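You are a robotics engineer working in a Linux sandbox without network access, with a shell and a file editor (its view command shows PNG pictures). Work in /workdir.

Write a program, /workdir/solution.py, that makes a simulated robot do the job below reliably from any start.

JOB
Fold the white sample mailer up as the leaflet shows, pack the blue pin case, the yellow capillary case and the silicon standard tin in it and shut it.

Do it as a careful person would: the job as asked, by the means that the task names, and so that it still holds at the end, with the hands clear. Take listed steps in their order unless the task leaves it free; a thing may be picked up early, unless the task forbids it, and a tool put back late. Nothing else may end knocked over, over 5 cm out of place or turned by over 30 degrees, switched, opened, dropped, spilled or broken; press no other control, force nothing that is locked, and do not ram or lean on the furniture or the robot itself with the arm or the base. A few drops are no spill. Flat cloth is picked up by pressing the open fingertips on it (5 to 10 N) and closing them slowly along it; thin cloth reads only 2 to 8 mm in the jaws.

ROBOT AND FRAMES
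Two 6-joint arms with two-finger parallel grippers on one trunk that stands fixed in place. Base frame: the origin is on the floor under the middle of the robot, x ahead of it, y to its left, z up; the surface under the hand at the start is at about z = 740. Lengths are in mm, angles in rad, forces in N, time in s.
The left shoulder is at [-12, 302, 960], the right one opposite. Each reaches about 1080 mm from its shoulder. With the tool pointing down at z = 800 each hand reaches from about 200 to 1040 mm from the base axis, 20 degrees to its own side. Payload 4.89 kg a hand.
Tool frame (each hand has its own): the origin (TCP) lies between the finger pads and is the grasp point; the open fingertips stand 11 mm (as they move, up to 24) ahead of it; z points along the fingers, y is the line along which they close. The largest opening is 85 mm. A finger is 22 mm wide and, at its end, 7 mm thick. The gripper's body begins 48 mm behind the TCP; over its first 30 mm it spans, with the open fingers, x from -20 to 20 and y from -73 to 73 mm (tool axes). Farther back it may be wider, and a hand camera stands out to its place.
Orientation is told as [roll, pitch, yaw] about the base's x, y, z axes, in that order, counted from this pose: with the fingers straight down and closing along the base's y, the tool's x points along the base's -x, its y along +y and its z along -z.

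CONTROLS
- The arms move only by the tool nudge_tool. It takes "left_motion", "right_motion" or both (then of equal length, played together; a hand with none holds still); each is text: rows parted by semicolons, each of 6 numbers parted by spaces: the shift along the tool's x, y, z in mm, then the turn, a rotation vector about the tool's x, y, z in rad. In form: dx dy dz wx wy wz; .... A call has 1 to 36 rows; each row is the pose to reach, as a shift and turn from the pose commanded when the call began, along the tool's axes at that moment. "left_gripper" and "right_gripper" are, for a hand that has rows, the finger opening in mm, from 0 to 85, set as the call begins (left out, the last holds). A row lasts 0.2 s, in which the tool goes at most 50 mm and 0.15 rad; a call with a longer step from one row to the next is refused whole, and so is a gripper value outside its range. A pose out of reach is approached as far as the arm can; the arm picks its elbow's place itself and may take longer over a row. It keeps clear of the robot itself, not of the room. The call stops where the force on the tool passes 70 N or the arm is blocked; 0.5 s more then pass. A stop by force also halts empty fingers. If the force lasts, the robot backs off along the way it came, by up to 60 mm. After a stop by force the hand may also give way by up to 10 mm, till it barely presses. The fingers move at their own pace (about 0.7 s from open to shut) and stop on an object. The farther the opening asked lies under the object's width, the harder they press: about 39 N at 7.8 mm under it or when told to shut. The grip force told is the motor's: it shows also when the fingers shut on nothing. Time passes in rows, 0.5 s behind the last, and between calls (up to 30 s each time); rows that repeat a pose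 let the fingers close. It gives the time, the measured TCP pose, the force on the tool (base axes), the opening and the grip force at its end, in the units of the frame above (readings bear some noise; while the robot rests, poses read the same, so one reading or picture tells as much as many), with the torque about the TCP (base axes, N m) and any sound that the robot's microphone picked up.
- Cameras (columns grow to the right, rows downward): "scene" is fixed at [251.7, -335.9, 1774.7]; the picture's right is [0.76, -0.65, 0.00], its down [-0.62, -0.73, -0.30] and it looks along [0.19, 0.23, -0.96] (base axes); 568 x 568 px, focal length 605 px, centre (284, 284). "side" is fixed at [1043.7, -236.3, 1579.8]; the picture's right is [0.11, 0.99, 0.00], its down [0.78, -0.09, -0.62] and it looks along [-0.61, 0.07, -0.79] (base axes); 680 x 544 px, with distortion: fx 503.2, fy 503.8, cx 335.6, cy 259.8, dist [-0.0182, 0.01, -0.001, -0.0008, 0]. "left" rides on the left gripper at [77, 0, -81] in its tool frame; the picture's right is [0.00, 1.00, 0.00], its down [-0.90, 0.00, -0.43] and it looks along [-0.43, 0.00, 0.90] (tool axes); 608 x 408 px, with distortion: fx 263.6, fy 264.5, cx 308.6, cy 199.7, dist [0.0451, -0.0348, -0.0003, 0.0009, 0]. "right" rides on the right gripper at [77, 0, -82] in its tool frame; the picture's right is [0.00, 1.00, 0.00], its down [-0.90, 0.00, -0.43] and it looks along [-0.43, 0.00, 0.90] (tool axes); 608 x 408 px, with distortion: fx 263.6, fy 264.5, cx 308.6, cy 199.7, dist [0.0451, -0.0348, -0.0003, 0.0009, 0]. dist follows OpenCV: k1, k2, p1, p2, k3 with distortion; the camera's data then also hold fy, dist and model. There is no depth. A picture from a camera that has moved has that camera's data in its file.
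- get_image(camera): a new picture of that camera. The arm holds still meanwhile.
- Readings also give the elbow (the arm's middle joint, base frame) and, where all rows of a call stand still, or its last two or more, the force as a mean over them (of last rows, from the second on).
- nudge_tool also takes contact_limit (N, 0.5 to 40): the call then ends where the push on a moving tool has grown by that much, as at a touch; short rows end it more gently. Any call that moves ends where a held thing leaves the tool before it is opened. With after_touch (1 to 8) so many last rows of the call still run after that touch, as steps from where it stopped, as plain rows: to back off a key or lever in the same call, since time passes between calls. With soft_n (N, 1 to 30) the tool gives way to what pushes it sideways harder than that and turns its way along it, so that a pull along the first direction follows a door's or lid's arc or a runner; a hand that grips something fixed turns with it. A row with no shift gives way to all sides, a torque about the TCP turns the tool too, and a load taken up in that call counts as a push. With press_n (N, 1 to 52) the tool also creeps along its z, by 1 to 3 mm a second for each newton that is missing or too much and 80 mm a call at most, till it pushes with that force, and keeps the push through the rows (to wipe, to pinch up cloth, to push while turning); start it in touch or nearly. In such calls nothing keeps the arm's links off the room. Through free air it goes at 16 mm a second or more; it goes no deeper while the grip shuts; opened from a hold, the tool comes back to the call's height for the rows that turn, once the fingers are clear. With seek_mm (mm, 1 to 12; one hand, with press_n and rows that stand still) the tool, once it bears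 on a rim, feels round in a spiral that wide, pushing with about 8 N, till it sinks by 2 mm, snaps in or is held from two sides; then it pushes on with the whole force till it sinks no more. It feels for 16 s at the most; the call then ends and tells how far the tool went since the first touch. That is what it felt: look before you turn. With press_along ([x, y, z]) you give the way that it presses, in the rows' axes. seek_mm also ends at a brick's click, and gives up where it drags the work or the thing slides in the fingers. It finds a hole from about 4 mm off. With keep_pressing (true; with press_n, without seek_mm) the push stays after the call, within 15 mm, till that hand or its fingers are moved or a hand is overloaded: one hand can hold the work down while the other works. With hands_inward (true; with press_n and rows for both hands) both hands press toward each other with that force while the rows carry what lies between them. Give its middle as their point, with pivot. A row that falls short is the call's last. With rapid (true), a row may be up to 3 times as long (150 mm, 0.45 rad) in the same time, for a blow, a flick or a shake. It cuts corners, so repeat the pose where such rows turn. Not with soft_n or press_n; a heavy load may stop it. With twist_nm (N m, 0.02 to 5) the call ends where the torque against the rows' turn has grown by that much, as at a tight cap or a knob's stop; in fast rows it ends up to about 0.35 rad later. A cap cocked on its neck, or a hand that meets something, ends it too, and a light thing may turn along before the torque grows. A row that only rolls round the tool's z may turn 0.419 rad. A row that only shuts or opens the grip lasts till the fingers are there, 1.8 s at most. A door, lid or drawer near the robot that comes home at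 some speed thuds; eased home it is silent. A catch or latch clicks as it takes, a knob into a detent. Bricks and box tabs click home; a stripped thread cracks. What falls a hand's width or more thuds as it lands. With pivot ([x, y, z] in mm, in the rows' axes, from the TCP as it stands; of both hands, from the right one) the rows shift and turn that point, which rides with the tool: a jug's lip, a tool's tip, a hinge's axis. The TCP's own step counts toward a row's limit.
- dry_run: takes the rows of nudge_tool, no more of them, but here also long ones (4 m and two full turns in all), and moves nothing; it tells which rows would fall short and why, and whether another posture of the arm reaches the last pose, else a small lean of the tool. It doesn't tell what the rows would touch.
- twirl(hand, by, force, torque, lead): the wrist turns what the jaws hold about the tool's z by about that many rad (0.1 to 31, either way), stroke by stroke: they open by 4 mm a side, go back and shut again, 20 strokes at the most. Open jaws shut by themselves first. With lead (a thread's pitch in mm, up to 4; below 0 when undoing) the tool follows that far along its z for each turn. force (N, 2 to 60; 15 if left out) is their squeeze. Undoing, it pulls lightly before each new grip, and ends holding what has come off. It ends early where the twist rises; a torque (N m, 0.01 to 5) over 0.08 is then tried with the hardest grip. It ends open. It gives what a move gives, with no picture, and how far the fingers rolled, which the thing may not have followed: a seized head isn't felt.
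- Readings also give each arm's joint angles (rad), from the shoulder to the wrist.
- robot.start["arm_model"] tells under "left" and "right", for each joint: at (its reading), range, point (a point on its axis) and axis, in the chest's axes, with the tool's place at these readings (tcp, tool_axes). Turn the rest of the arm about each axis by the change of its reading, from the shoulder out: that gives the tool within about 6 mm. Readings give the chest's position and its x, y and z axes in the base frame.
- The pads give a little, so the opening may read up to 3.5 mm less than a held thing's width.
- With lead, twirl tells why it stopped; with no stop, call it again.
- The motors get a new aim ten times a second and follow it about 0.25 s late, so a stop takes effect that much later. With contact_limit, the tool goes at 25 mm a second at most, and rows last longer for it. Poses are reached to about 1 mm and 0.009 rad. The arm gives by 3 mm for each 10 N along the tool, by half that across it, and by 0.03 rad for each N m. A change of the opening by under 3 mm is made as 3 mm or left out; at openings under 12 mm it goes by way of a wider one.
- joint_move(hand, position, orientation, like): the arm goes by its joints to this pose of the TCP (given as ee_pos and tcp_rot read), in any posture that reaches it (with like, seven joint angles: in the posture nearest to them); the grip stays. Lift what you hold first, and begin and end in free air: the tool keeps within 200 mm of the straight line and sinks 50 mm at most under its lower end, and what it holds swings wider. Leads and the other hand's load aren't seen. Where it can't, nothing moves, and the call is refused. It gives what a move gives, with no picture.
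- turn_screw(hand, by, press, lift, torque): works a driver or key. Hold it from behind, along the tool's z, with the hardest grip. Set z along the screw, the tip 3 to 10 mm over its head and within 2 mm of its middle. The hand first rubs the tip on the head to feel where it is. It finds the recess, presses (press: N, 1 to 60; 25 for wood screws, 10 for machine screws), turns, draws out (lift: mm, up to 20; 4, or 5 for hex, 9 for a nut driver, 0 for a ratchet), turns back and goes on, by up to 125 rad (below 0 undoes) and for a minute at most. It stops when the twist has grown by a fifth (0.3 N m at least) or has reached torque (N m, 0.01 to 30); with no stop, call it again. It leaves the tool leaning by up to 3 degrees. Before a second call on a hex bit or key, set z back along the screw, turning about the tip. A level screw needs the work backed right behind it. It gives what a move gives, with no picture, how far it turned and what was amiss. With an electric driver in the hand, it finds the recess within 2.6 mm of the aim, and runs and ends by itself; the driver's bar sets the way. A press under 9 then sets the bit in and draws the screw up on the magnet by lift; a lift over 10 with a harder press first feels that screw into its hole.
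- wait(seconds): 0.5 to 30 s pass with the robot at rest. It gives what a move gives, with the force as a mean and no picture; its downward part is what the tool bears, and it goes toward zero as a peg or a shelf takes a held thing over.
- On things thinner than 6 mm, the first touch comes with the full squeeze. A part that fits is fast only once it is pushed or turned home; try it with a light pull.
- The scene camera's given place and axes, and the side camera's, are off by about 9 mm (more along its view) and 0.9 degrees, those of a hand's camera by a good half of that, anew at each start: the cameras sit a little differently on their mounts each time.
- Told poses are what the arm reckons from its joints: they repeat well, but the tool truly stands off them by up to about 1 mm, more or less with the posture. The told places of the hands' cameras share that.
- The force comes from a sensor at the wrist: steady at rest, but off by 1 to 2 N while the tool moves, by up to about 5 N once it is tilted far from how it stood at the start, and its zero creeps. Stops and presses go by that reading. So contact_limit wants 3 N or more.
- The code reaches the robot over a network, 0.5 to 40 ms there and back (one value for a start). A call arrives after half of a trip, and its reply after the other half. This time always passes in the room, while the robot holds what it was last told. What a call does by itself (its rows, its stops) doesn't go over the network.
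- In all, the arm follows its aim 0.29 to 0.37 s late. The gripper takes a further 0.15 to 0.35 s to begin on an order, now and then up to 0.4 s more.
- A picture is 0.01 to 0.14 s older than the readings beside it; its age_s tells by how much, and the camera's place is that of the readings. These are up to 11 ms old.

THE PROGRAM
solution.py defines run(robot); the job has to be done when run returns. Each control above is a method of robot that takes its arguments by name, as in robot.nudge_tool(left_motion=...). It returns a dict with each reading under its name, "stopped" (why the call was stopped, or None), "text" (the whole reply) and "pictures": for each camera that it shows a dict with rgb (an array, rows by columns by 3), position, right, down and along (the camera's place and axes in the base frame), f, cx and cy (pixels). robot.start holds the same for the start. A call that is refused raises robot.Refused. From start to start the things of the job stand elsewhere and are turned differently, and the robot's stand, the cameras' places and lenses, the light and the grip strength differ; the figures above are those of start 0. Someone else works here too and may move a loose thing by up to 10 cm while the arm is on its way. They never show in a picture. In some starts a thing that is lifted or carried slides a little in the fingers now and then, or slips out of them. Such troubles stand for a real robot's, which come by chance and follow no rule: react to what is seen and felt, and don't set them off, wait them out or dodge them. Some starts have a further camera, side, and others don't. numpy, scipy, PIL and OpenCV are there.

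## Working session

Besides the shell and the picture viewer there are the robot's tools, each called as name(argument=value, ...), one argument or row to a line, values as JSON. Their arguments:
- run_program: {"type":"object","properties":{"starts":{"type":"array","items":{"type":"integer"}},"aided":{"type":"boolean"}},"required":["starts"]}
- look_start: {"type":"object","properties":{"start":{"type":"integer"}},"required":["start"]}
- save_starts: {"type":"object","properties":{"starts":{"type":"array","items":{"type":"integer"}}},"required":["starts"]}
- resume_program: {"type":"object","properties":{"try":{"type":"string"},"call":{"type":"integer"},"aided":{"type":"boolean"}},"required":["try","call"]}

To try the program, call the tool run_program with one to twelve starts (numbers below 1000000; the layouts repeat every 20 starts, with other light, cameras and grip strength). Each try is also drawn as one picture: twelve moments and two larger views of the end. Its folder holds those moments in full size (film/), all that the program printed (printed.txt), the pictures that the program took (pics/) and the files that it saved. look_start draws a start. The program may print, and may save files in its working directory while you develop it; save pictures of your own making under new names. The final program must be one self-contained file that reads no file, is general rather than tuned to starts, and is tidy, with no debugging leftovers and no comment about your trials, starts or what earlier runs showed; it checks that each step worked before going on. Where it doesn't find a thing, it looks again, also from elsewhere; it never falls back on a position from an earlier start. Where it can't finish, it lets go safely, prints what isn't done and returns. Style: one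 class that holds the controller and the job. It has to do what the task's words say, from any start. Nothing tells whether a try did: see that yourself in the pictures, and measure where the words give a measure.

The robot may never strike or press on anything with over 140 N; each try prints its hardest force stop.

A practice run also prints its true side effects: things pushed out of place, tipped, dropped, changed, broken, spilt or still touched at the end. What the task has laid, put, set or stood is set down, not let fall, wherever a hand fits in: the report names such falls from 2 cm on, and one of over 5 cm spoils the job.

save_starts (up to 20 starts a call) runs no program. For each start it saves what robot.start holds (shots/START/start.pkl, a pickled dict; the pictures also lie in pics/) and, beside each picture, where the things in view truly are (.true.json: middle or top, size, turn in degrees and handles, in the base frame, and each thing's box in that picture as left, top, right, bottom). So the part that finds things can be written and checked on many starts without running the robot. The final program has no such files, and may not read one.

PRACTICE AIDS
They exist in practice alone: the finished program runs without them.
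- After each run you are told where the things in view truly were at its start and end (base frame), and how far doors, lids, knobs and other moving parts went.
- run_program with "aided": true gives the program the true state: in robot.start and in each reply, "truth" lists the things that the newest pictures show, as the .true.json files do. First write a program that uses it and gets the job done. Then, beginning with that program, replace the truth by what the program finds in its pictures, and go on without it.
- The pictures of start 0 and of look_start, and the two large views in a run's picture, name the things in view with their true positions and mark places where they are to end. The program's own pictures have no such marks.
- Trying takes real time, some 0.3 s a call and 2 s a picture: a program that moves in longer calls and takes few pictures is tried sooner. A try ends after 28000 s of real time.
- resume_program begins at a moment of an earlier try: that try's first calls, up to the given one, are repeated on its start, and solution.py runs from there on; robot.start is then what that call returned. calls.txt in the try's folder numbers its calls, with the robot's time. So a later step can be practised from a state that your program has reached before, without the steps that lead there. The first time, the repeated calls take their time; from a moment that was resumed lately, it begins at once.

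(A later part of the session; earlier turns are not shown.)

```bash
cd /workdir; cat src/b_vision.py; cat dev/fake2.py dev/fake.py dev/vh.py dev/brief.sh dev/lg.sh
```

```text
# ---------------------------------------------------------------- finding edges in pictures

def make_view(picture, hand):
    """A picture freed of distortion, with its camera and the derivatives by which edges are found."""
    lens = np.array([[picture['f'], 0, picture['cx']], [0, picture.get('fy', picture['f']), picture['cy']], [0, 0, 1]])
    rgb = cv2.undistort(np.ascontiguousarray(picture['rgb']), lens, np.array(picture.get('dist', np.zeros(5)), float))
    log = np.log(rgb.astype(np.float32) + 10)
    log -= np.median(log[log.mean(2) >= np.median(log.mean(2))], 0)
    light = cv2.GaussianBlur(log.mean(2), (0, 0), 0.8)
    warmth = cv2.GaussianBlur(log[..., 0] - log[..., 2], (0, 0), 1.2)
    black = ((light < np.percentile(light, 70) - 0.75) & (np.abs(warmth) < 0.45)).astype(np.uint8)
    dark, void = (cv2.dilate(mask.astype(np.uint8), np.ones((9, 9))) > 0
                  for mask in (cv2.morphologyEx(black, cv2.MORPH_OPEN, np.ones((7, 7))), rgb.max(2) == 0))

    def derive(image, *orders):
        return [cv2.Sobel(image, -1, dx, dy) / (8 if dx + dy == 1 else 4) for dx, dy in orders]
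    return SimpleNamespace(
        hand=hand, lens=lens, log=log, dark=dark, shown=1 - void.astype(np.float32),
        slopes=np.dstack(derive(light, (1, 0), (0, 1)) + derive(1.5 * warmth, (1, 0), (0, 1))),
        bends=np.dstack(derive(light, (2, 0), (1, 1), (0, 2))), position=np.array(picture['position'], float),
        axes=np.array([picture['right'], picture['down'], picture['along']], float))


def mounted(view, mount):
    """A view's camera, corrected by its mount's shift (mm), turn (degrees) and zoom (per cent)."""
    zoom = np.diag([1 + mount[6] / 100, 1 + mount[6] / 100, 1])
    return SimpleNamespace(place=view.position + mount[:3] @ view.axes, matrix=view.lens @ zoom @ turn(mount[3:6], 1) @ view.axes)


def pixels(camera, points):
    seen = (points - camera.place) @ camera.matrix.T
    return seen[..., :2] / np.maximum(seen[..., 2:], 1)


def covered(view, centres, radius):
    """The part of a view that balls round the centres would cover."""
    mask = np.zeros(view.shown.shape, np.uint8)
    for centre in centres:
        depth = (centre - view.camera.place) @ view.axes[2]
        if depth > 60:
            cv2.circle(mask, pixels(view.camera, centre).astype(int).tolist(), int(view.lens[0, 0] * radius / depth), 1, -1)
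    return mask > 0


def sample(image, uv):
    uv = np.ascontiguousarray(np.clip(uv, -9, 9999), np.float32)
    return cv2.remap(image, uv.reshape(len(uv), -1, 2), None, cv2.INTER_LINEAR).reshape(uv.shape[:-1] + image.shape[2:])


def step_strength(slopes, nx, ny):
    """How sharply light and warmth change along the direction (nx, ny)."""
    lx, ly, wx, wy = np.moveaxis(slopes, -1, 0)
    return np.maximum(np.hypot(lx * nx + ly * ny, wx * nx + wy * ny) - 0.7 * np.abs(lx * ny - ly * nx), 0)


def line_strength(bends, nx, ny):
    """How strong a dark line runs across the direction (nx, ny)."""
    xx, xy, yy = np.moveaxis(bends, -1, 0)
    return np.maximum(0.6 * (xx * nx * nx + 2 * xy * nx * ny + yy * ny * ny), 0)


def clearness(strength):
    return strength ** 2 / (strength ** 2 + 0.02 ** 2)


def edge_normals(camera, points, along):
    """The normals in the picture of edges through the points; zero for an edge that is seen end on."""
    normal = (pixels(camera, points + along) - pixels(camera, points))[:, ::-1] * [1, -1]
    length = np.linalg.norm(normal, axis=1, keepdims=True)
    return normal / np.maximum(length, 1e-6) * (length > 0.2)


def mailer_marks(state, camera):
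    """The points of the mailer's edges that it turns to a camera. Cut edges show as dark lines, the others as steps."""
    spins, shifts = frames(state)
    spin = spins[EDGES.panel]
    points = np.einsum('nij,nj->ni', spin, EDGES.point) + shifts[EDGES.panel]
    out, face, ray = np.einsum('nij,nj->ni', spin, EDGES.out), spin[:, :, 2], camera.place - points
    ray /= np.linalg.norm(ray, axis=1, keepdims=True)
    normal = edge_normals(camera, points, np.cross(out, face))
    thickness = np.abs(((pixels(camera, points + CARD * face) - pixels(camera, points)) * normal).sum(1))
    line = (EDGES.kind == SLOT) | (EDGES.kind == CUT) & ((ray * out).sum(1) > 0) & (thickness > 1.1)
    shown = normal.any(1) & ((EDGES.kind < 0) | (np.abs([state.get(name, 0) for name in NAMES])[EDGES.kind] > 35))
    for index, (_, _, outline) in enumerate(PANELS.values()):
        start, way = (points - shifts[index]) @ spins[index], ray @ spins[index]
        reach = -start[:, 2] / np.where(np.abs(way[:, 2]) < 1e-6, 1e-6, way[:, 2])
        shown &= ~((reach > 2) & (EDGES.panel != index) & within(outline, start + reach[:, None] * way, 1.5))
    local = (EDGES.point + (~line * np.sign((ray * face).sum(1)))[:, None] * CARD / 2 * UP)[shown]
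    panel = EDGES.panel[shown]

    def place(state):
        spins, shifts = frames(state)
        return np.einsum('nij,nj->ni', spins[panel], local) + shifts[panel]
    return SimpleNamespace(place=place, normal=normal[shown], line=line[shown])


def item_marks(item, state, camera):
    """The points of a case's outline as a camera sees it, or of the tin's top edge, since its bright side hardly shows."""
    rim, out = dots(item.outline, 3.0)
    spin, middle = turn(UP, state['heading']), np.array([state['x'], state['y'], state['top']])
    near = (((camera.place - middle) @ spin - rim) * out).sum(1, keepdims=True) > 0
    local = rim - 0.4 * out - (near & (not item.round)) * (THICK * UP + 0.7 * out)

    def place(state):
        return local @ turn(UP, state['heading']).T + [state['x'], state['y'], state['top']]
    return SimpleNamespace(place=place, normal=edge_normals(camera, place(state), np.cross(out, UP) @ spin.T),
                           line=np.zeros(len(local), bool))


def match(view, camera, marks, state, reach):
    """Looks along the marks' normals for edges: where these lie, how clear they are, and which marks the view shows."""
    uv = pixels(camera, marks.place(state))
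    offsets = np.arange(-reach - 0.5, reach + 0.6, 0.5)
    scan, (nx, ny) = uv[:, None] + offsets[:, None] * marks.normal[:, None], marks.normal.T[..., None]
    strength = sample(view.shown, scan) * np.where(marks.line[:, None], line_strength(sample(view.bends, scan), nx, ny),
                                                   step_strength(sample(view.slopes, scan), nx, ny))
    before, here, after, offsets = strength[:, :-2], strength[:, 1:-1], strength[:, 2:], offsets[1:-1]
    peak = clearness(here) * ((here > before) & (here >= after))
    best = np.arange(len(uv)), np.argmax(peak * here ** 0.3 * np.exp(-0.5 * (offsets / reach) ** 2), axis=1)
    vertex = 0.25 * (after - before)[best] / np.maximum((2 * here - before - after)[best], 1e-6)
    offset, shown = offsets[best[1]] + np.clip(vertex, -0.25, 0.25), sample(view.shown, uv) > 0.9
    return SimpleNamespace(uv=uv + offset[:, None] * marks.normal, offset=offset, clear=peak[best] * shown, shown=shown)


def support(model, state, views, reach=1.5):
    """How many marks of a model the views show, and how many of these lie on clear edges."""
    found = [match(view, view.camera, model(state, view.camera), state, reach) for view in views]
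    return (sum(one.shown.sum() for one in found),
            sum((one.clear * np.exp(-0.5 * (one.offset / reach) ** 2)).sum() for one in found))


def merit(model, state, views, reach=2.5):
    shown, met = support(model, state, views, reach)
    return met - 0.4 * shown


def agreement(model, state, views):
    shown, met = support(model, state, views)
    return met / (shown + 5)


def fit(model, state, free, views, reaches, mounts=None):
    """Moves the free values of a state till the model lies on the views' edges. Mounts, if given, are corrected too."""
    hands = list(mounts or {})
    prior = np.r_[[state[name] for name in free], np.zeros(7 * len(hands))]
    spread = np.r_[[5 if name in PANELS else 10 for name in free], [6, 6, 6, 0.7, 0.7, 0.7, 0.3] * len(hands)]
    values = np.concatenate([prior[:len(free)]] + [mounts[hand] for hand in hands])

    def unpack(values):
        trial = dict(zip(hands, values[len(free):].reshape(-1, 7)))
        return {**state, **dict(zip(free, values))}, [mounted(view, trial[view.hand]) if hands else view.camera for view in views]

    for reach in reaches:
        now, cameras = unpack(values)
        marks = [model(now, camera) for camera in cameras]
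        found = [match(view, camera, one, now, reach) for view, camera, one in zip(views, cameras, marks)]

        def misfit(values):
            trial, cameras = unpack(values)
            off = np.concatenate([edges.clear * ((pixels(camera, one.place(trial)) - edges.uv) * one.normal).sum(1)
                                  for camera, one, edges in zip(cameras, marks, found)])
            softened = np.sign(off) * reach / 4 * np.sqrt(np.log1p((4 * off / reach) ** 2))
            return np.r_[(values - prior) / spread, softened]
        values = least_squares(misfit, values, x_scale=spread, max_nfev=12).x
    if hands:
        mounts.update(zip(hands, values[len(free):].reshape(-1, 7)))
        for view in views:
            view.camera = mounted(view, mounts[view.hand])
    return unpack(values)[0]


def search(model, state, views, span, step, angles, count):
    """The best few places of a model within a span of where the state has it, turned by any of the angles."""
    steps = np.arange(-span, span + 0.1, step)
    shifts = np.stack(np.meshgrid(steps, steps, [0.0], indexing='ij'), -1).reshape(-1, 3)
    scores = np.zeros((len(angles), len(shifts)), np.float32)
    for view in views:
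        height, width = view.shown.shape
        maps = []
        for angle in np.arange(12) * np.pi / 12:
            clear = cv2.dilate(clearness(step_strength(view.slopes, np.cos(angle), np.sin(angle))).astype(np.float32), np.ones((5, 5)))
            maps.append(np.pad((cv2.GaussianBlur(clear, (0, 0), 2) - cv2.GaussianBlur(clear, (0, 0), 14)) * view.shown, 1))
        maps, moved = np.array(maps), (shifts @ view.camera.matrix.T).astype(np.float32)
        for score, angle in zip(scores, angles):
            turned = {**state, 'heading': state['heading'] + angle}
            marks = model(turned, view.camera)
            some = slice(None, None, 1 + len(marks.normal) // 250)
            seen = ((marks.place(turned)[some] - view.camera.place) @ view.camera.matrix.T).astype(np.float32)[:, None] + moved
            u, v = np.moveaxis(seen[..., :2] / np.maximum(seen[..., 2:], 1), -1, 0) + 1.5
            way = np.round(np.arctan2(marks.normal[some, 1], marks.normal[some, 0]) * 12 / np.pi).astype(int) % 12
            score += maps[way[:, None], np.clip(v, 0, height + 1).astype(int), np.clip(u, 0, width + 1).astype(int)].mean(0)
    scores = scores.reshape(len(angles), len(steps), len(steps))
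    peaks = np.argwhere(scores == maximum_filter(scores, 5))
    return [{**state, 'heading': state['heading'] + angles[k], 'x': state['x'] + steps[i], 'y': state['y'] + steps[j]}
            for k, i, j in peaks[np.argsort(-scores[tuple(peaks.T)])[:count]]]


def measure_mailer(state, views, creases):
    """The mailer near a state as the views show it. The given creases may have any angle."""
    creases = sorted(creases, key=NAMES.index)
    state = fit(mailer_marks, state, POSE, views, (8, 5))
    for reaches in ((4, 3), (3, 2)):
        for crease in creases:
            state = max([state] + [{**state, **shape} for shape in shapes(crease)], key=lambda trial: merit(mailer_marks, trial, views))
        state = fit(mailer_marks, state, POSE + creases, views, reaches)
    return state


def coloured_places(item, view):
    """Where on the table patches of an item's colour and size lie."""
    tinted = item.tint(*np.moveaxis(cv2.GaussianBlur(view.log, (0, 0), 0.7), -1, 0)).astype(np.uint8)
    _, _, stats, middles = cv2.connectedComponentsWithStats(cv2.morphologyEx(tinted, cv2.MORPH_CLOSE, np.ones((5, 5))))
    for area, middle in zip(stats[1:, cv2.CC_STAT_AREA], middles[1:]):
        ray = np.linalg.solve(view.camera.matrix, [*middle, 1])
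        fall = max(-ray[2], 1e-3)
        depth = (view.camera.place[2] - ITEM_TOP) / fall
        x, y, _ = view.camera.place + depth * ray
        if item.patch[0] < area * (depth / view.lens[0, 0]) ** 2 / fall < item.patch[1] and 200 < x < 850 and abs(y) < 700:
            yield x, y


def has_colour(item, state, view):
    """Whether a view shows an item's colour on its top."""
    grid = np.stack(np.meshgrid(np.arange(-49, 50, 2), np.arange(-25, 26, 2), [0]), -1).reshape(-1, 3)
    points = grid[within(item.outline, grid, -1)] @ turn(UP, state['heading']).T + [state['x'], state['y'], state['top']]
    return item.tint(*sample(view.log, pixels(view.camera, points)).T).mean() > (0.02 if item.round else 0.25)


def find_item(item, views, expected=None):
    """The item as the best of the views shows it, or None. It is sought where its colour shows and where it is expected."""
    model, angles = partial(item_marks, item), [0] if item.round else np.arange(-90, 90, 5)
    free, found = ['x', 'y', 'top'] + ['heading'] * (not item.round), []
    for view in views:
        trials = [{**expected, 'top': ITEM_TOP}] if expected else []
        for x, y in coloured_places(item, view):
            trials += search(model, {'x': x, 'y': y, 'top': ITEM_TOP, 'heading': 0}, [view], 27 if item.round else 45, 3, angles, 6)
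        for trial in trials:
            trial = fit(model, trial, free, [view], (4, 3, 2))
            if agreement(model, trial, [view]) > (0.6 if item.round else 0.7) and has_colour(item, trial, view):
                found.append((merit(model, trial, [view], 1.5) - 0.5 * abs(trial['top'] - ITEM_TOP), trial))
    return max(found, key=lambda pair: pair[0])[1] if found else None


def bare_table(state, views):
    """A function that tells how far points are from anything but bare table, from views of the flat blank."""
    corner, pitch = np.array([100.0, -600.0]), 4.0
    grid = np.dstack([corner + pitch * np.moveaxis(np.mgrid[:180, :300], 0, -1), np.full((180, 300), TABLE)])
    local = (grid - [state['x'], state['y'], TABLE]) @ turn(UP, state['heading'])
    under, around = (np.any([within(outline, local, margin) for _, _, outline in PANELS.values()], 0) for margin in (6, 25))
    votes, looks = np.zeros(under.shape), np.zeros(under.shape)
    for view in views:
        uv = pixels(view.camera, grid)
        shown, colour = sample(view.shown, uv) > 0.9, sample(cv2.GaussianBlur(view.log, (0, 0), 1.5), uv)
        if (shown & around & ~under).any():
            colour = colour - np.median(colour[shown & around & ~under], 0)
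            votes += shown & (np.abs(colour[..., 0] - colour[..., 2]) < 0.06) & (np.abs(colour.mean(2)) < 0.4)
            looks += shown
    bare = cv2.medianBlur((under | (votes > 0.4 * looks)).astype(np.uint8), 3)
    room = pitch * (distance_transform_edt(np.pad(bare, 1))[1:-1, 1:-1] - 0.5)

    def room_at(points):
        index = np.clip(np.round((points - corner) / pitch).astype(int), 0, np.array(room.shape) - 1)
        return room[index[..., 0], index[..., 1]]
    return room_at
import sys; sys.path.insert(0,'/workdir/dev')
from fake import *
src=''.join(open('/workdir/src/'+f).read() for f in ('a_model.py','b_vision.py','c_job.py'))
class F2(Fake):
    def nudge_tool(s,**a):
        if 'press_along' in a: s.way=s.pose['left' if 'left_motion' in a else 'right'][1]@np.array(a['press_along'])
        return super().nudge_tool(**a)
    def reply(s,stopped=None):
        r=super().reply(stopped and 'as much as was asked')
        for h in s.arm: r[h+'_ft_force']=-40*getattr(s,'way',-np.eye(3)[2]); r[h+'_grasp_force']=20; r[h+'_grip_width']=s.w[h]+(3 if s.w[h]==6 else 5 if s.w[h] in (37,45,25) and s.stage.startswith('pack') else 0)
        return r
def check(n):
    g={}; exec(src,g); f=F2(n); T=f.T; notes=[]; g['print']=lambda *a:notes.append(a[0])
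    def item(it,views,*a):
        t=T[it.name]; return dict(x=t['centre'][0],y=t['centre'][1],top=764.,heading=t['yaw'])
    g['find_item']=item
    def room(P):
        P=np.c_[P,np.full(len(P),745.)]; d=[]
        for p in P[::3]: d.append(min(f.obst(p[None]).values()))
        return np.array(d)
    class J(g['MailerPacker']):
        def look(s,side): return None
        def survey(s):
            f.stage='survey'; s.park(1,-1); s.state.update(x=f.c[0],y=f.c[1],heading=np.degrees(f.a))
            G=np.array([100.,-600])+8*np.moveaxis(np.mgrid[:90,:150],0,-1); R=np.array([[min(f.obst(np.array([[*p,745.]])).values()) for p in r] for r in G])
            s.room_at=lambda P:R[tuple(np.moveaxis(np.clip(np.round((P-[100,-600])/8).astype(int),0,np.array(R.shape)-1),-1,0))]
        def glance(s,*a): pass
        def observe(s,c=()): s.park(1,-1)
        def is_packed(s,it): super().is_packed(it); return True
        def slide(s): st=f.stage; f.stage='slide'; notes.append('slide%s'%s.place.astype(int)); super().slide(); f.stage=st
        def achieve(s,act,done,c):
            f.stage=act.__name__ if hasattr(act,'__name__') else '%s %s'%(act.func.__name__,str(getattr(act.args[0],'name',act.args[0]))[:4]); super().achieve(act,done,c)
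    J(f).run()
    return '%d(%.0f %.0f %.0f) t=%.0f %s '%(n,*f.c,np.degrees(f.a),f.t,' '.join(x for x in notes if not x.startswith('The mailer is')))+' | '.join('%s %s %.0f %s@%.0f'%(k[0].replace('fold_',''),k[1],*v) for k,v in f.worst.items() if v[0]<LIM[k[1]] and not (k[0].startswith('pack') and k[1] in ('dispatch','standard')))
if __name__=='__main__':
    from multiprocessing import Pool
    with Pool(2) as p:
        for r in p.imap(check,eval(sys.argv[1]) if len(sys.argv)>1 else range(20)): print(r,flush=True)
import sys; sys.path.insert(0,'/workdir/dev')
from geo import *
import importlib.util
D=np.diag([-1.,1,-1])
def rod(a,t):
    K=np.array([[0,-a[2],a[1]],[a[2],0,-a[0]],[-a[1],a[0],0]]); return np.eye(3)+np.sin(t)*K+(1-np.cos(t))*K@K
class FArm(Arm):
    def fk(s,q):
        R=np.eye(3); t=np.zeros(3); P=[]; s.A=[]
        for k in range(6):
            P.append(R@s.pt[k]+t); a=s.ax[k]/np.linalg.norm(s.ax[k]); s.A.append(R@a); Rk=rod(a,q[k]-s.q0[k])
            t=t+R@(s.pt[k]-Rk@s.pt[k]); R=R@Rk
        return R@s.tcp+t,R@s.Rt,np.array(P)
    def ik(s,p,R,q):
        q=q.copy()
        for i in range(6):
            a,b,P=s.fk(q); E=R@b.T; e=np.r_[(p-a)/200,0.5*np.array([E[2,1]-E[1,2],E[0,2]-E[2,0],E[1,0]-E[0,1]])]
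            if np.linalg.norm(e)<2e-3: break
            A=np.array(s.A); J=np.vstack([np.cross(A,a-P).T/200,A.T]); q+=np.linalg.solve(J.T@J+1e-4*np.eye(6),J.T@e)
        return q,np.linalg.norm(e)
class Fake:
    class Refused(Exception): pass
    def __init__(s,n,dang=0):
        s.start,s.T=layout(n); s.arm={h:FArm(s.start,h) for h in ('left','right')}; s.q={h:a.q0.copy() for h,a in s.arm.items()}
        s.pose={h:(np.array(s.start[h+'_ee_pos'],float),Rot.from_euler('xyz',s.start[h+'_tcp_rot']).as_matrix()@D) for h in s.arm}
        s.w={h:85 for h in s.arm}; s.worst={}; s.stage=''; s.t=0; s.geo={}
        m=s.T['white sample mailer']; a=np.radians(m['yaw']+90); s.c=np.array(m['centre'][:2]); s.a=a
        P=np.vstack([v[3] for v in PAN.values()]); s.xmax=(P[:,0]*np.cos(a)-P[:,1]*np.sin(a)).max()+s.c[0]
        for h in s.arm: s.update(h)
    def update(s,h):
        s.q[h],e=s.arm[h].ik(*s.pose[h],s.q[h]); H=hand(*s.pose[h],s.w[h]); s.geo[h]=(armpts(s.arm[h],s.q[h]),np.vstack(list(H.values()))[::5]); return e
    def rec(s,k,v,info=''):
        k=(s.stage,k)
        if k not in s.worst or v<s.worst[k][0]: s.worst[k]=(v,info,s.t)
    def obst(s,P):
        out={}
        t=s.T.get('mailer leaflet'); 
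        if t:
            b=np.radians(t['yaw']+90); d=P[:,:2]-t['centre'][:2]; u=d@[np.cos(b),np.sin(b)]+96.5; v=np.abs(d@[-np.sin(b),np.cos(b)])-210
        else: u=P[:,0]-s.xmax; v=np.abs(P[:,1]+100)-260
        z=P[:,2]-740; out['stand']=np.max([(z*193-u*265)/328-5,v,z-265,-u],0).min()
        for k in ('laundry basket','dispatch board','standards board'):
            t=s.T.get(k)
            if t:
                b=np.radians(t['yaw']); d=P[:,:2]-t['centre'][:2]
                out[k[:8]]=np.max([np.abs(d@[np.cos(b),np.sin(b)])-t['size'][0]/2,np.abs(d@[-np.sin(b),np.cos(b)])-t['size'][1]/2,z-(90 if k[0]=='l' else 24)],0).min()
        return out
    def nudge_tool(s,**a):
        rows={h:np.array([[float(x) for x in r.split()] for r in a[h+'_motion'].split(';')]) for h in s.arm if h+'_motion' in a}
        base=dict(s.pose); n=len(next(iter(rows.values()))); assert n<=36; stopped=None
        for h in rows: s.w[h]=a.get(h+'_gripper',s.w[h])
        for i in range(n):
            s.t+=0.2
            for h,r in rows.items():
                p0,R0=base[h]; p=p0+R0@r[i,:3]; R=R0@Rot.from_rotvec(r[i,3:]).as_matrix()
                if 'press_along' in a and i==n-1 and not r.any(): p=p+R0@np.array(a['press_along'])*(8 if abs((R0@np.array(a['press_along']))[2])>0.9 else 3)
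                assert np.linalg.norm(p-s.pose[h][0])<=58.1
                s.pose[h]=(p,R)
                if 'contact_limit' in a and (grip(s.w[h])['pad']@R.T+p)[:,2].min()<740.5: stopped='as much as was asked'
                e=s.update(h); q=s.q[h]; g=s.arm[h].rng
                m=np.minimum(q-g[:,0],g[:,1]-q); s.rec('joint',np.degrees(m.min()) if e<0.01 else -99,h[0]+str(m.argmin()))
                s.rec('wristsing',np.degrees(np.arcsin(abs(np.sin(q[4])))),h[0])
                for k,v in s.obst(s.geo[h][1]).items(): s.rec(k,v,h[0])
                A=np.vstack([v for k,v in s.geo[h][0].items() if k!='w3'])
                for k,v in s.obst(A).items(): s.rec(k,v-55,h[0]+'arm')
                s.rec('armz',A[:,2].min()-740-55,h[0])
            (a1,h1),(a2,h2)=s.geo['left'],s.geo['right']
            d=min((np.linalg.norm(x[::2,None]-y[::2],axis=-1).min()-(115 if 'fore' in (i,j) else 100),i+j) for i,x in a1.items() for j,y in a2.items()); s.rec('arms',*d)
            t1,t2=cKDTree(h1),cKDTree(h2); s.rec('hands',t1.query(h2[::2],distance_upper_bound=100)[0].min())
            s.rec('armhand',min(t1.query(np.vstack([a2['fore'],a2['w1'],a2['w2']]),distance_upper_bound=200)[0].min(),t2.query(np.vstack([a1['fore'],a1['w1'],a1['w2']]),distance_upper_bound=200)[0].min())-60)
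            if stopped: break
        s.t+=0.5
        return s.reply(stopped)
    def reply(s,stopped=None):
        r={'stopped':stopped,'text':'','clock':s.t}
        for h,(p,R) in s.pose.items(): r.update({h+'_ee_pos':p,h+'_tcp_rot':Rot.from_matrix(R@D).as_euler('xyz'),h+'_ft_force':[0,0,0],h+'_grip_width':s.w[h],h+'_grasp_force':0})
        return r
    def wait(s,seconds): s.t+=seconds; return s.reply()
LIM={'joint':10,'wristsing':20,'stand':15,'laundry ':10,'dispatch':3,'standard':3,'arms':20,'hands':4,'armhand':15,'armz':30}
def check(n,script,src):
    g={}; exec(src,g); g['print']=lambda *a:None
    f=Fake(n)
    class J(g['Steps']):
        def locate(s,*a,**k): pass
        def show(s,*a): pass
        def look(s,*a): pass
        def note(s,*a): pass
    j=J(f); j.origin=np.array([*f.c,740.]); j.axes=rod([0,0,1],f.a); g['j']=j
    for l in script:
        f.stage=l[2:22]; exec(l,g)
    return '%d(%.0f) t=%.0f '%(n,np.degrees(f.a),f.t)+' | '.join('%s %s %.0f %s@%.0f'%(k[0],k[1],*v) for k,v in f.worst.items() if v[0]<LIM[k[1]])
if __name__=='__main__':
    from multiprocessing import Pool
    src=open('/workdir/dev/core.py').read()+open('/workdir/dev/steps.py').read()
    ns=range(20) if len(sys.argv)<3 else eval(sys.argv[2])
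    with Pool(2) as p:
        for r in p.starmap(check,[(n,sys.argv[1].split('; '),src) for n in ns]): print(r)
import sys,time,glob,pickle,os; sys.path.insert(0,'/workdir/dev')
from tools import loadpic
exec(open('/workdir/src/a_model.py').read()+open('/workdir/src/b_vision.py').read()+open('/workdir/src/c_job.py').read())
np.set_printoptions(suppress=True,precision=2,linewidth=200)
def looks(run):
    d=glob.glob('/workdir/runs/%s*'%run)[0]; V=sorted(glob.glob(d+'/v*.pkl'),key=lambda f:int(os.path.basename(f)[1:-4]))
    P=sorted([f for f in glob.glob(d+'/pics/*.png') if ('left' in f or 'right' in f) and '/000_' not in f],key=lambda f:int(os.path.basename(f).split('_')[0]))
    P=P[len(P)-len(V):]
    return {int(os.path.basename(v)[1:-4]):(v,p) for v,p in zip(V,P)}
def load(run,c):
    v,p=looks(run)[c]; d=pickle.load(open(v,'rb')); pic=loadpic(p); side=d['side']; assert HAND[side] in p
    class R:
        def get_image(s,camera): return {'pictures':{camera:pic}}
    j=MailerPacker.__new__(MailerPacker); j.robot=R(); j.mounts=d['mounts']; j.measured=lambda s:d['other']
    view=j.look(side); view.rgb=cv2.undistort(np.ascontiguousarray(pic['rgb']),view.lens,np.array(pic.get('dist',np.zeros(5)),float)); view.d=d
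    return view
def draw(view,state,model=mailer_marks,size=420,box=None):
    m=model(state,view.camera); f=match(view,view.camera,m,state,1.5); uv=pixels(view.camera,m.place(state))
    ok=f.shown; a=np.maximum(uv[ok].min(0)-15,0).astype(int); b=(uv[ok].max(0)+15).astype(int)
    if box: a,b=np.array(box[:2]),np.array(box[2:])
    im=view.rgb[a[1]:b[1],a[0]:b[0]]; k=size/max(im.shape[:2]); im=cv2.resize(im,None,fx=k,fy=k,interpolation=cv2.INTER_CUBIC)
    for p,l,c in zip(uv[ok],m.line[ok],f.clear[ok]):
        q=((p-a+0.5)*k-0.5)*16; cv2.circle(im,(int(q[0]),int(q[1])),14,((255,0,0) if c<0.4 else (0,0,255) if l else (0,200,0)),-1,cv2.LINE_AA,4)
    return im
def sheet(ims,cols=2,out='/tmp/s.png'):
    H=max(i.shape[0] for i in ims); W=max(i.shape[1] for i in ims); ims=[np.pad(i,((0,H-i.shape[0]),(0,W-i.shape[1]),(0,0))) for i in ims]
    while len(ims)%cols: ims.append(ims[0]*0)
    cv2.imwrite(out,np.vstack([np.hstack(ims[k:k+cols]) for k in range(0,len(ims),cols)])[...,::-1])
def short(s): return '%.1f %.1f %.1f | '%tuple(s[n] for n in POSE)+' '.join('%s=%.0f'%(''.join(w[0] for w in n.split()[:-1])+n.split()[-1][:3].title(),s[n]) for n in NAMES[1:] if abs(s[n])>1.5)
def truth(*views):
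    t=dict(views[-1].d['state'])
    for v in views: t.update(v.d['truth'])
    return t
#!/bin/bash
for d in /workdir/runs/$1*; do echo "## $(basename $d) $(grep -c '^==' $d/log.txt) steps"; python3 - $d/log.txt <<'PY'
import sys,re
L=open(sys.argv[1]).read().split('\n'); last=''; key=None; obs=''
for l in L:
    if l.startswith('=='):
        k=re.sub(r' c\d+ t\d+','',l)
        if k==key: print('  ',obs[:150]); print(l[:60],'(again)')
        key=k; last=l; continue
    if l.startswith('  OBS'): obs=l
    m=re.match(r'  (gl.|OBS) c\d+ t\d+ a(\S+)',l)
    odd = (m and float(m[2])<0.52) or l.startswith(('Trying','Not done','The mailer','END','Traceback','  File')) or 'Error' in l or (l.startswith('     >') and 'left the tool' not in l and 'click' not in l) or (l.startswith('  item') and 'None None' in l)
    f=re.search(r'F \[(.*?)\]',l)
    if f and 'press_down' not in l and 'hold_wall' not in l and sum(float(x)**2 for x in f[1].split())>24**2: odd=True
    if m and any(abs(int(a)-int(b))>3 for a,b in re.findall(r' (-?\d+)\((-?\d+)\)',l)): odd=True
    if odd: print('   [%s]'%last[3:28].split(' c')[0], l.strip()[:150])
PY
done
#!/bin/bash
# lg.sh RUN [pattern]: compact logs
for d in /workdir/runs/$1*; do echo "## $(basename $d)"; grep -E "${2:-.}" $d/log.txt | cut -c1-${3:-210}; done
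```

```bash
cd /workdir; cat dev/geo.py; ls runs | tail -12
```

```text
import numpy as np, pickle, glob, json, cv2
from scipy.spatial import cKDTree
from scipy.spatial.transform import Rotation as Rot
from scipy.optimize import least_squares
def mir(p): return [(x,-y) for x,y in p]
# name: parent, hinge point (flat), fold direction (outward unit), polygon (flat)
PAN={'base':(None,None,None,[(-51.5,-88),(51.5,-88),(51.5,88),(-51.5,88)]),
 'front':('base',(-51.5,0),(-1,0),[(-51.5,-85),(-119.5,-85),(-119.5,85),(-51.5,85)]),
 'back':('base',(51.5,0),(1,0),[(51.5,-85),(119.5,-85),(119.5,85),(51.5,85)]),
 'lid':('back',(119.5,0),(1,0),[(119.5,-77),(219,-77),(219,77),(119.5,77)]),
 'tuck':('lid',(219,0),(1,0),[(219,-72),(262,-72),(275,-65),(280,-52),(280,52),(275,65),(262,72),(219,72)])}
for s,n in ((1,'L'),(-1,'R')):
    f=(lambda p:p) if s>0 else mir
    ear=[(54,84.7),(54,128),(58,132),(100,132),(115.7,105.7),(115.7,84.7)]
    PAN['be'+n]=('back',(0,s*84.7),(0,s),f(ear))
    PAN['fe'+n]=('front',(0,s*84.7),(0,s),f([(-x,y) for x,y in ear]))
    PAN['wing'+n]=('lid',(0,s*77),(0,s),f([(122,77),(126,92),(135,106),(150,124),(165,136),(193,136),(213,77)]))
    PAN['out'+n]=('base',(0,s*88),(0,s),f([(-53,88),(53,88),(53,156),(-53,156)]))
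    PAN['top'+n]=('out'+n,(0,s*156),(0,s),f([(-53,156),(53,156),(53,163),(-53,163)]))
    PAN['in'+n]=('top'+n,(0,s*163),(0,s),f([(-48,163),(48,163),(45.5,229),(-45.5,229)]))
def fk(ang):
    T={}
    for n,(par,hp,d,poly) in PAN.items():
        if par is None: T[n]=(np.eye(3),np.array([0,0,1.25])); continue
        R=Rot.from_rotvec(np.cross([*d,0],[0,0,1])*np.radians(ang.get(n,0))).as_matrix(); h=np.array([*hp,0.])
        Rp,tp=T[par]; T[n]=(Rp@R,tp+Rp@(h-R@h))
    return T
def polydist(xy,poly):
    poly=np.array(poly,float); a=poly; b=np.roll(poly,-1,0); e=b-a
    t=np.clip(((xy[:,None]-a)*e).sum(-1)/(e*e).sum(-1),0,1); d=np.linalg.norm(xy[:,None]-a-t[...,None]*e,axis=-1).min(1)
    cr=e[:,0]*(xy[:,None,1]-a[:,1])-e[:,1]*(xy[:,None,0]-a[:,0]); ins=(cr>=0).all(1)|(cr<=0).all(1)
    return np.where(ins,0,d)
def boxpts(lo,hi,d=4):
    g=[np.linspace(a,b,max(2,int(np.ceil((b-a)/d))+1)) for a,b in zip(lo,hi)]
    I=np.stack(np.meshgrid(*[np.arange(len(x)) for x in g],indexing='ij'),-1).reshape(-1,3)
    m=np.any((I==0)|(I==[len(x)-1 for x in g]),1); I=I[m]
    return np.stack([g[k][I[:,k]] for k in range(3)],1)
def link(a,b,r,hx,d=4):
    a,b=np.array(a,float),np.array(b,float); n=int(np.linalg.norm(b-a)/d)+2; P=[]
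    for c in np.linspace(a,b,n):
        for t in np.linspace(0,2*np.pi,8,endpoint=False):
            for x in np.linspace(-hx,hx,4): P.append([x,c[0]+r*np.cos(t),c[1]+r*np.sin(t)])
    return np.array(P)
def cyl(r,z0,z1,d=6):
    return np.array([[r*np.cos(t),r*np.sin(t),z] for z in np.arange(z0,z1+.1,d) for t in np.linspace(0,2*np.pi,int(2*np.pi*r/d),endpoint=False)])
_g={}
def grip(w):
    w=round(w)
    if w in _g: return _g[w]
    a=w/2-5.7; J1=np.array([13.2+a,60.9+np.sqrt(57.49**2-a*a)]); J2=J1+[18,-6.5]; tip=J1[1]+44.5
    q=np.radians(46*(1-w/85)); D=np.array([30.6,54.9])+np.array([[np.cos(q),-np.sin(q)],[np.sin(q),np.cos(q)]])@[31.5,-3.76]
    pad=boxpts([-11,w/2,tip-37.5],[11,w/2+7,tip],3); 
    rest=np.vstack([boxpts([-11,w/2+7,tip-37.5],[11,w/2+12,tip-8],4),link(J1,J2,6,13),link((w/2+10,tip-34),J2,6,13),link((w/2+9,tip-11),J2+[3,0],3,11),link(J2,D,6,13),link(D,(30.6,54.9),6,13),link((13.2,60.9),J1,6,19.5)])
    both=lambda P:np.vstack([P,P*[1,-1,1]])-[0,0,138.2]
    body=np.vstack([boxpts([-20,-37.5,60],[20,37.5,75],5),boxpts([-15,-10,75],[15,10,88],5),boxpts([-60,-22,23],[-37,22,63],5),cyl(37.5,0,60),cyl(45,-160,0,10),boxpts([20,-15,15],[70,15,30],6)])-[0,0,138.2]
    _g[w]={'pad':both(pad),'link':both(rest),'body':body,'cam':boxpts([62,-22,-117],[100,22,-78],5)}
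    return _g[w]
def hand(p,R,w): return {k:p+v@R.T for k,v in grip(w).items()}
def clear(H,ang,skip=(),thr=8):
    """H: hand parts in box frame. returns sorted list of near contacts"""
    T=fk(ang); out=[]
    for k,P in H.items():
        z=P[:,2].min()
        if z<thr and (k,'table') not in skip: out.append((round(z,1),k,'table'))
        for n,(R,t) in T.items():
            if (k,n) in skip: continue
            L=(P-t)@R; m=np.abs(L[:,2])<thr+2
            if m.any():
                d=np.hypot(polydist(L[m,:2],PAN[n][3]),L[m,2]).min()-1.25
                if d<thr: out.append((round(d,1),k,n))
    return sorted(out)
def handhand(A,B):
    a=np.vstack(list(A.values())); b=np.vstack(list(B.values())); return cKDTree(a).query(b)[0].min()
class Arm:
    def __init__(s,start,h):
        m=start['arm_model'][h]; s.i=[0,1,3,4,5,6]
        s.q0=np.array(m['at'])[s.i]; s.rng=np.array(m['range'])[s.i]; C=np.array(start['chest position'])
        s.pt=np.array(m['point'])[s.i]+C; s.ax=np.array(m['axis'])[s.i]; s.tcp=np.array(m['tcp'])+C; s.Rt=np.array(m['tool_axes']).T
    def fk(s,q):
        R=np.eye(3); t=np.zeros(3); P=[]
        for k in range(6):
            P.append(R@s.pt[k]+t); Rk=Rot.from_rotvec(s.ax[k]*(q[k]-s.q0[k])).as_matrix()
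            t=t+R@(s.pt[k]-Rk@s.pt[k]); R=R@Rk
        return R@s.tcp+t,R@s.Rt,np.array(P)
    def ik(s,p,R,q=None):
        def f(q):
            a,b,_=s.fk(q); return np.r_[(a-p)/200,Rot.from_matrix(b@R.T).as_rotvec()]
        r=least_squares(f,s.q0 if q is None else q,method='lm'); return r.x,np.linalg.norm(r.fun)
def layout(n):
    T={}
    for f in glob.glob(f'/workdir/shots/{n}/pics/*.true.json'):
        for t in json.load(open(f))['things']: T[t['name']]=t
    return pickle.load(open(f'/workdir/shots/{n}/start.pkl','rb')),T
def armpts(arm,q):
    p,R,P=arm.fk(q); w3=P[5]-100*R[:,2]; u=(P[4]-P[3])/np.linalg.norm(P[4]-P[3]); v=(w3-P[4])/np.linalg.norm(w3-P[4])
    seg={'fore':(P[2],P[3]),'w1':(P[3]-20*u,P[4]),'w2':(P[4]-20*v,w3),'w3':(w3-20*R[:,2],P[5]+30*R[:,2])}
    return {k:np.linspace(a,b,int(np.linalg.norm(b-a)/10)+2) for k,(a,b) in seg.items()}
def armdist(A,B):
    return min((cKDTree(a).query(b)[0].min(),i,j) for i,a in A.items() for j,b in B.items())
040_start13
040_start7
041_start0
041_start13
042_start13
043_start13
044_start0
044_start15
044_start16
044_start19
044_start2
044_start4
```

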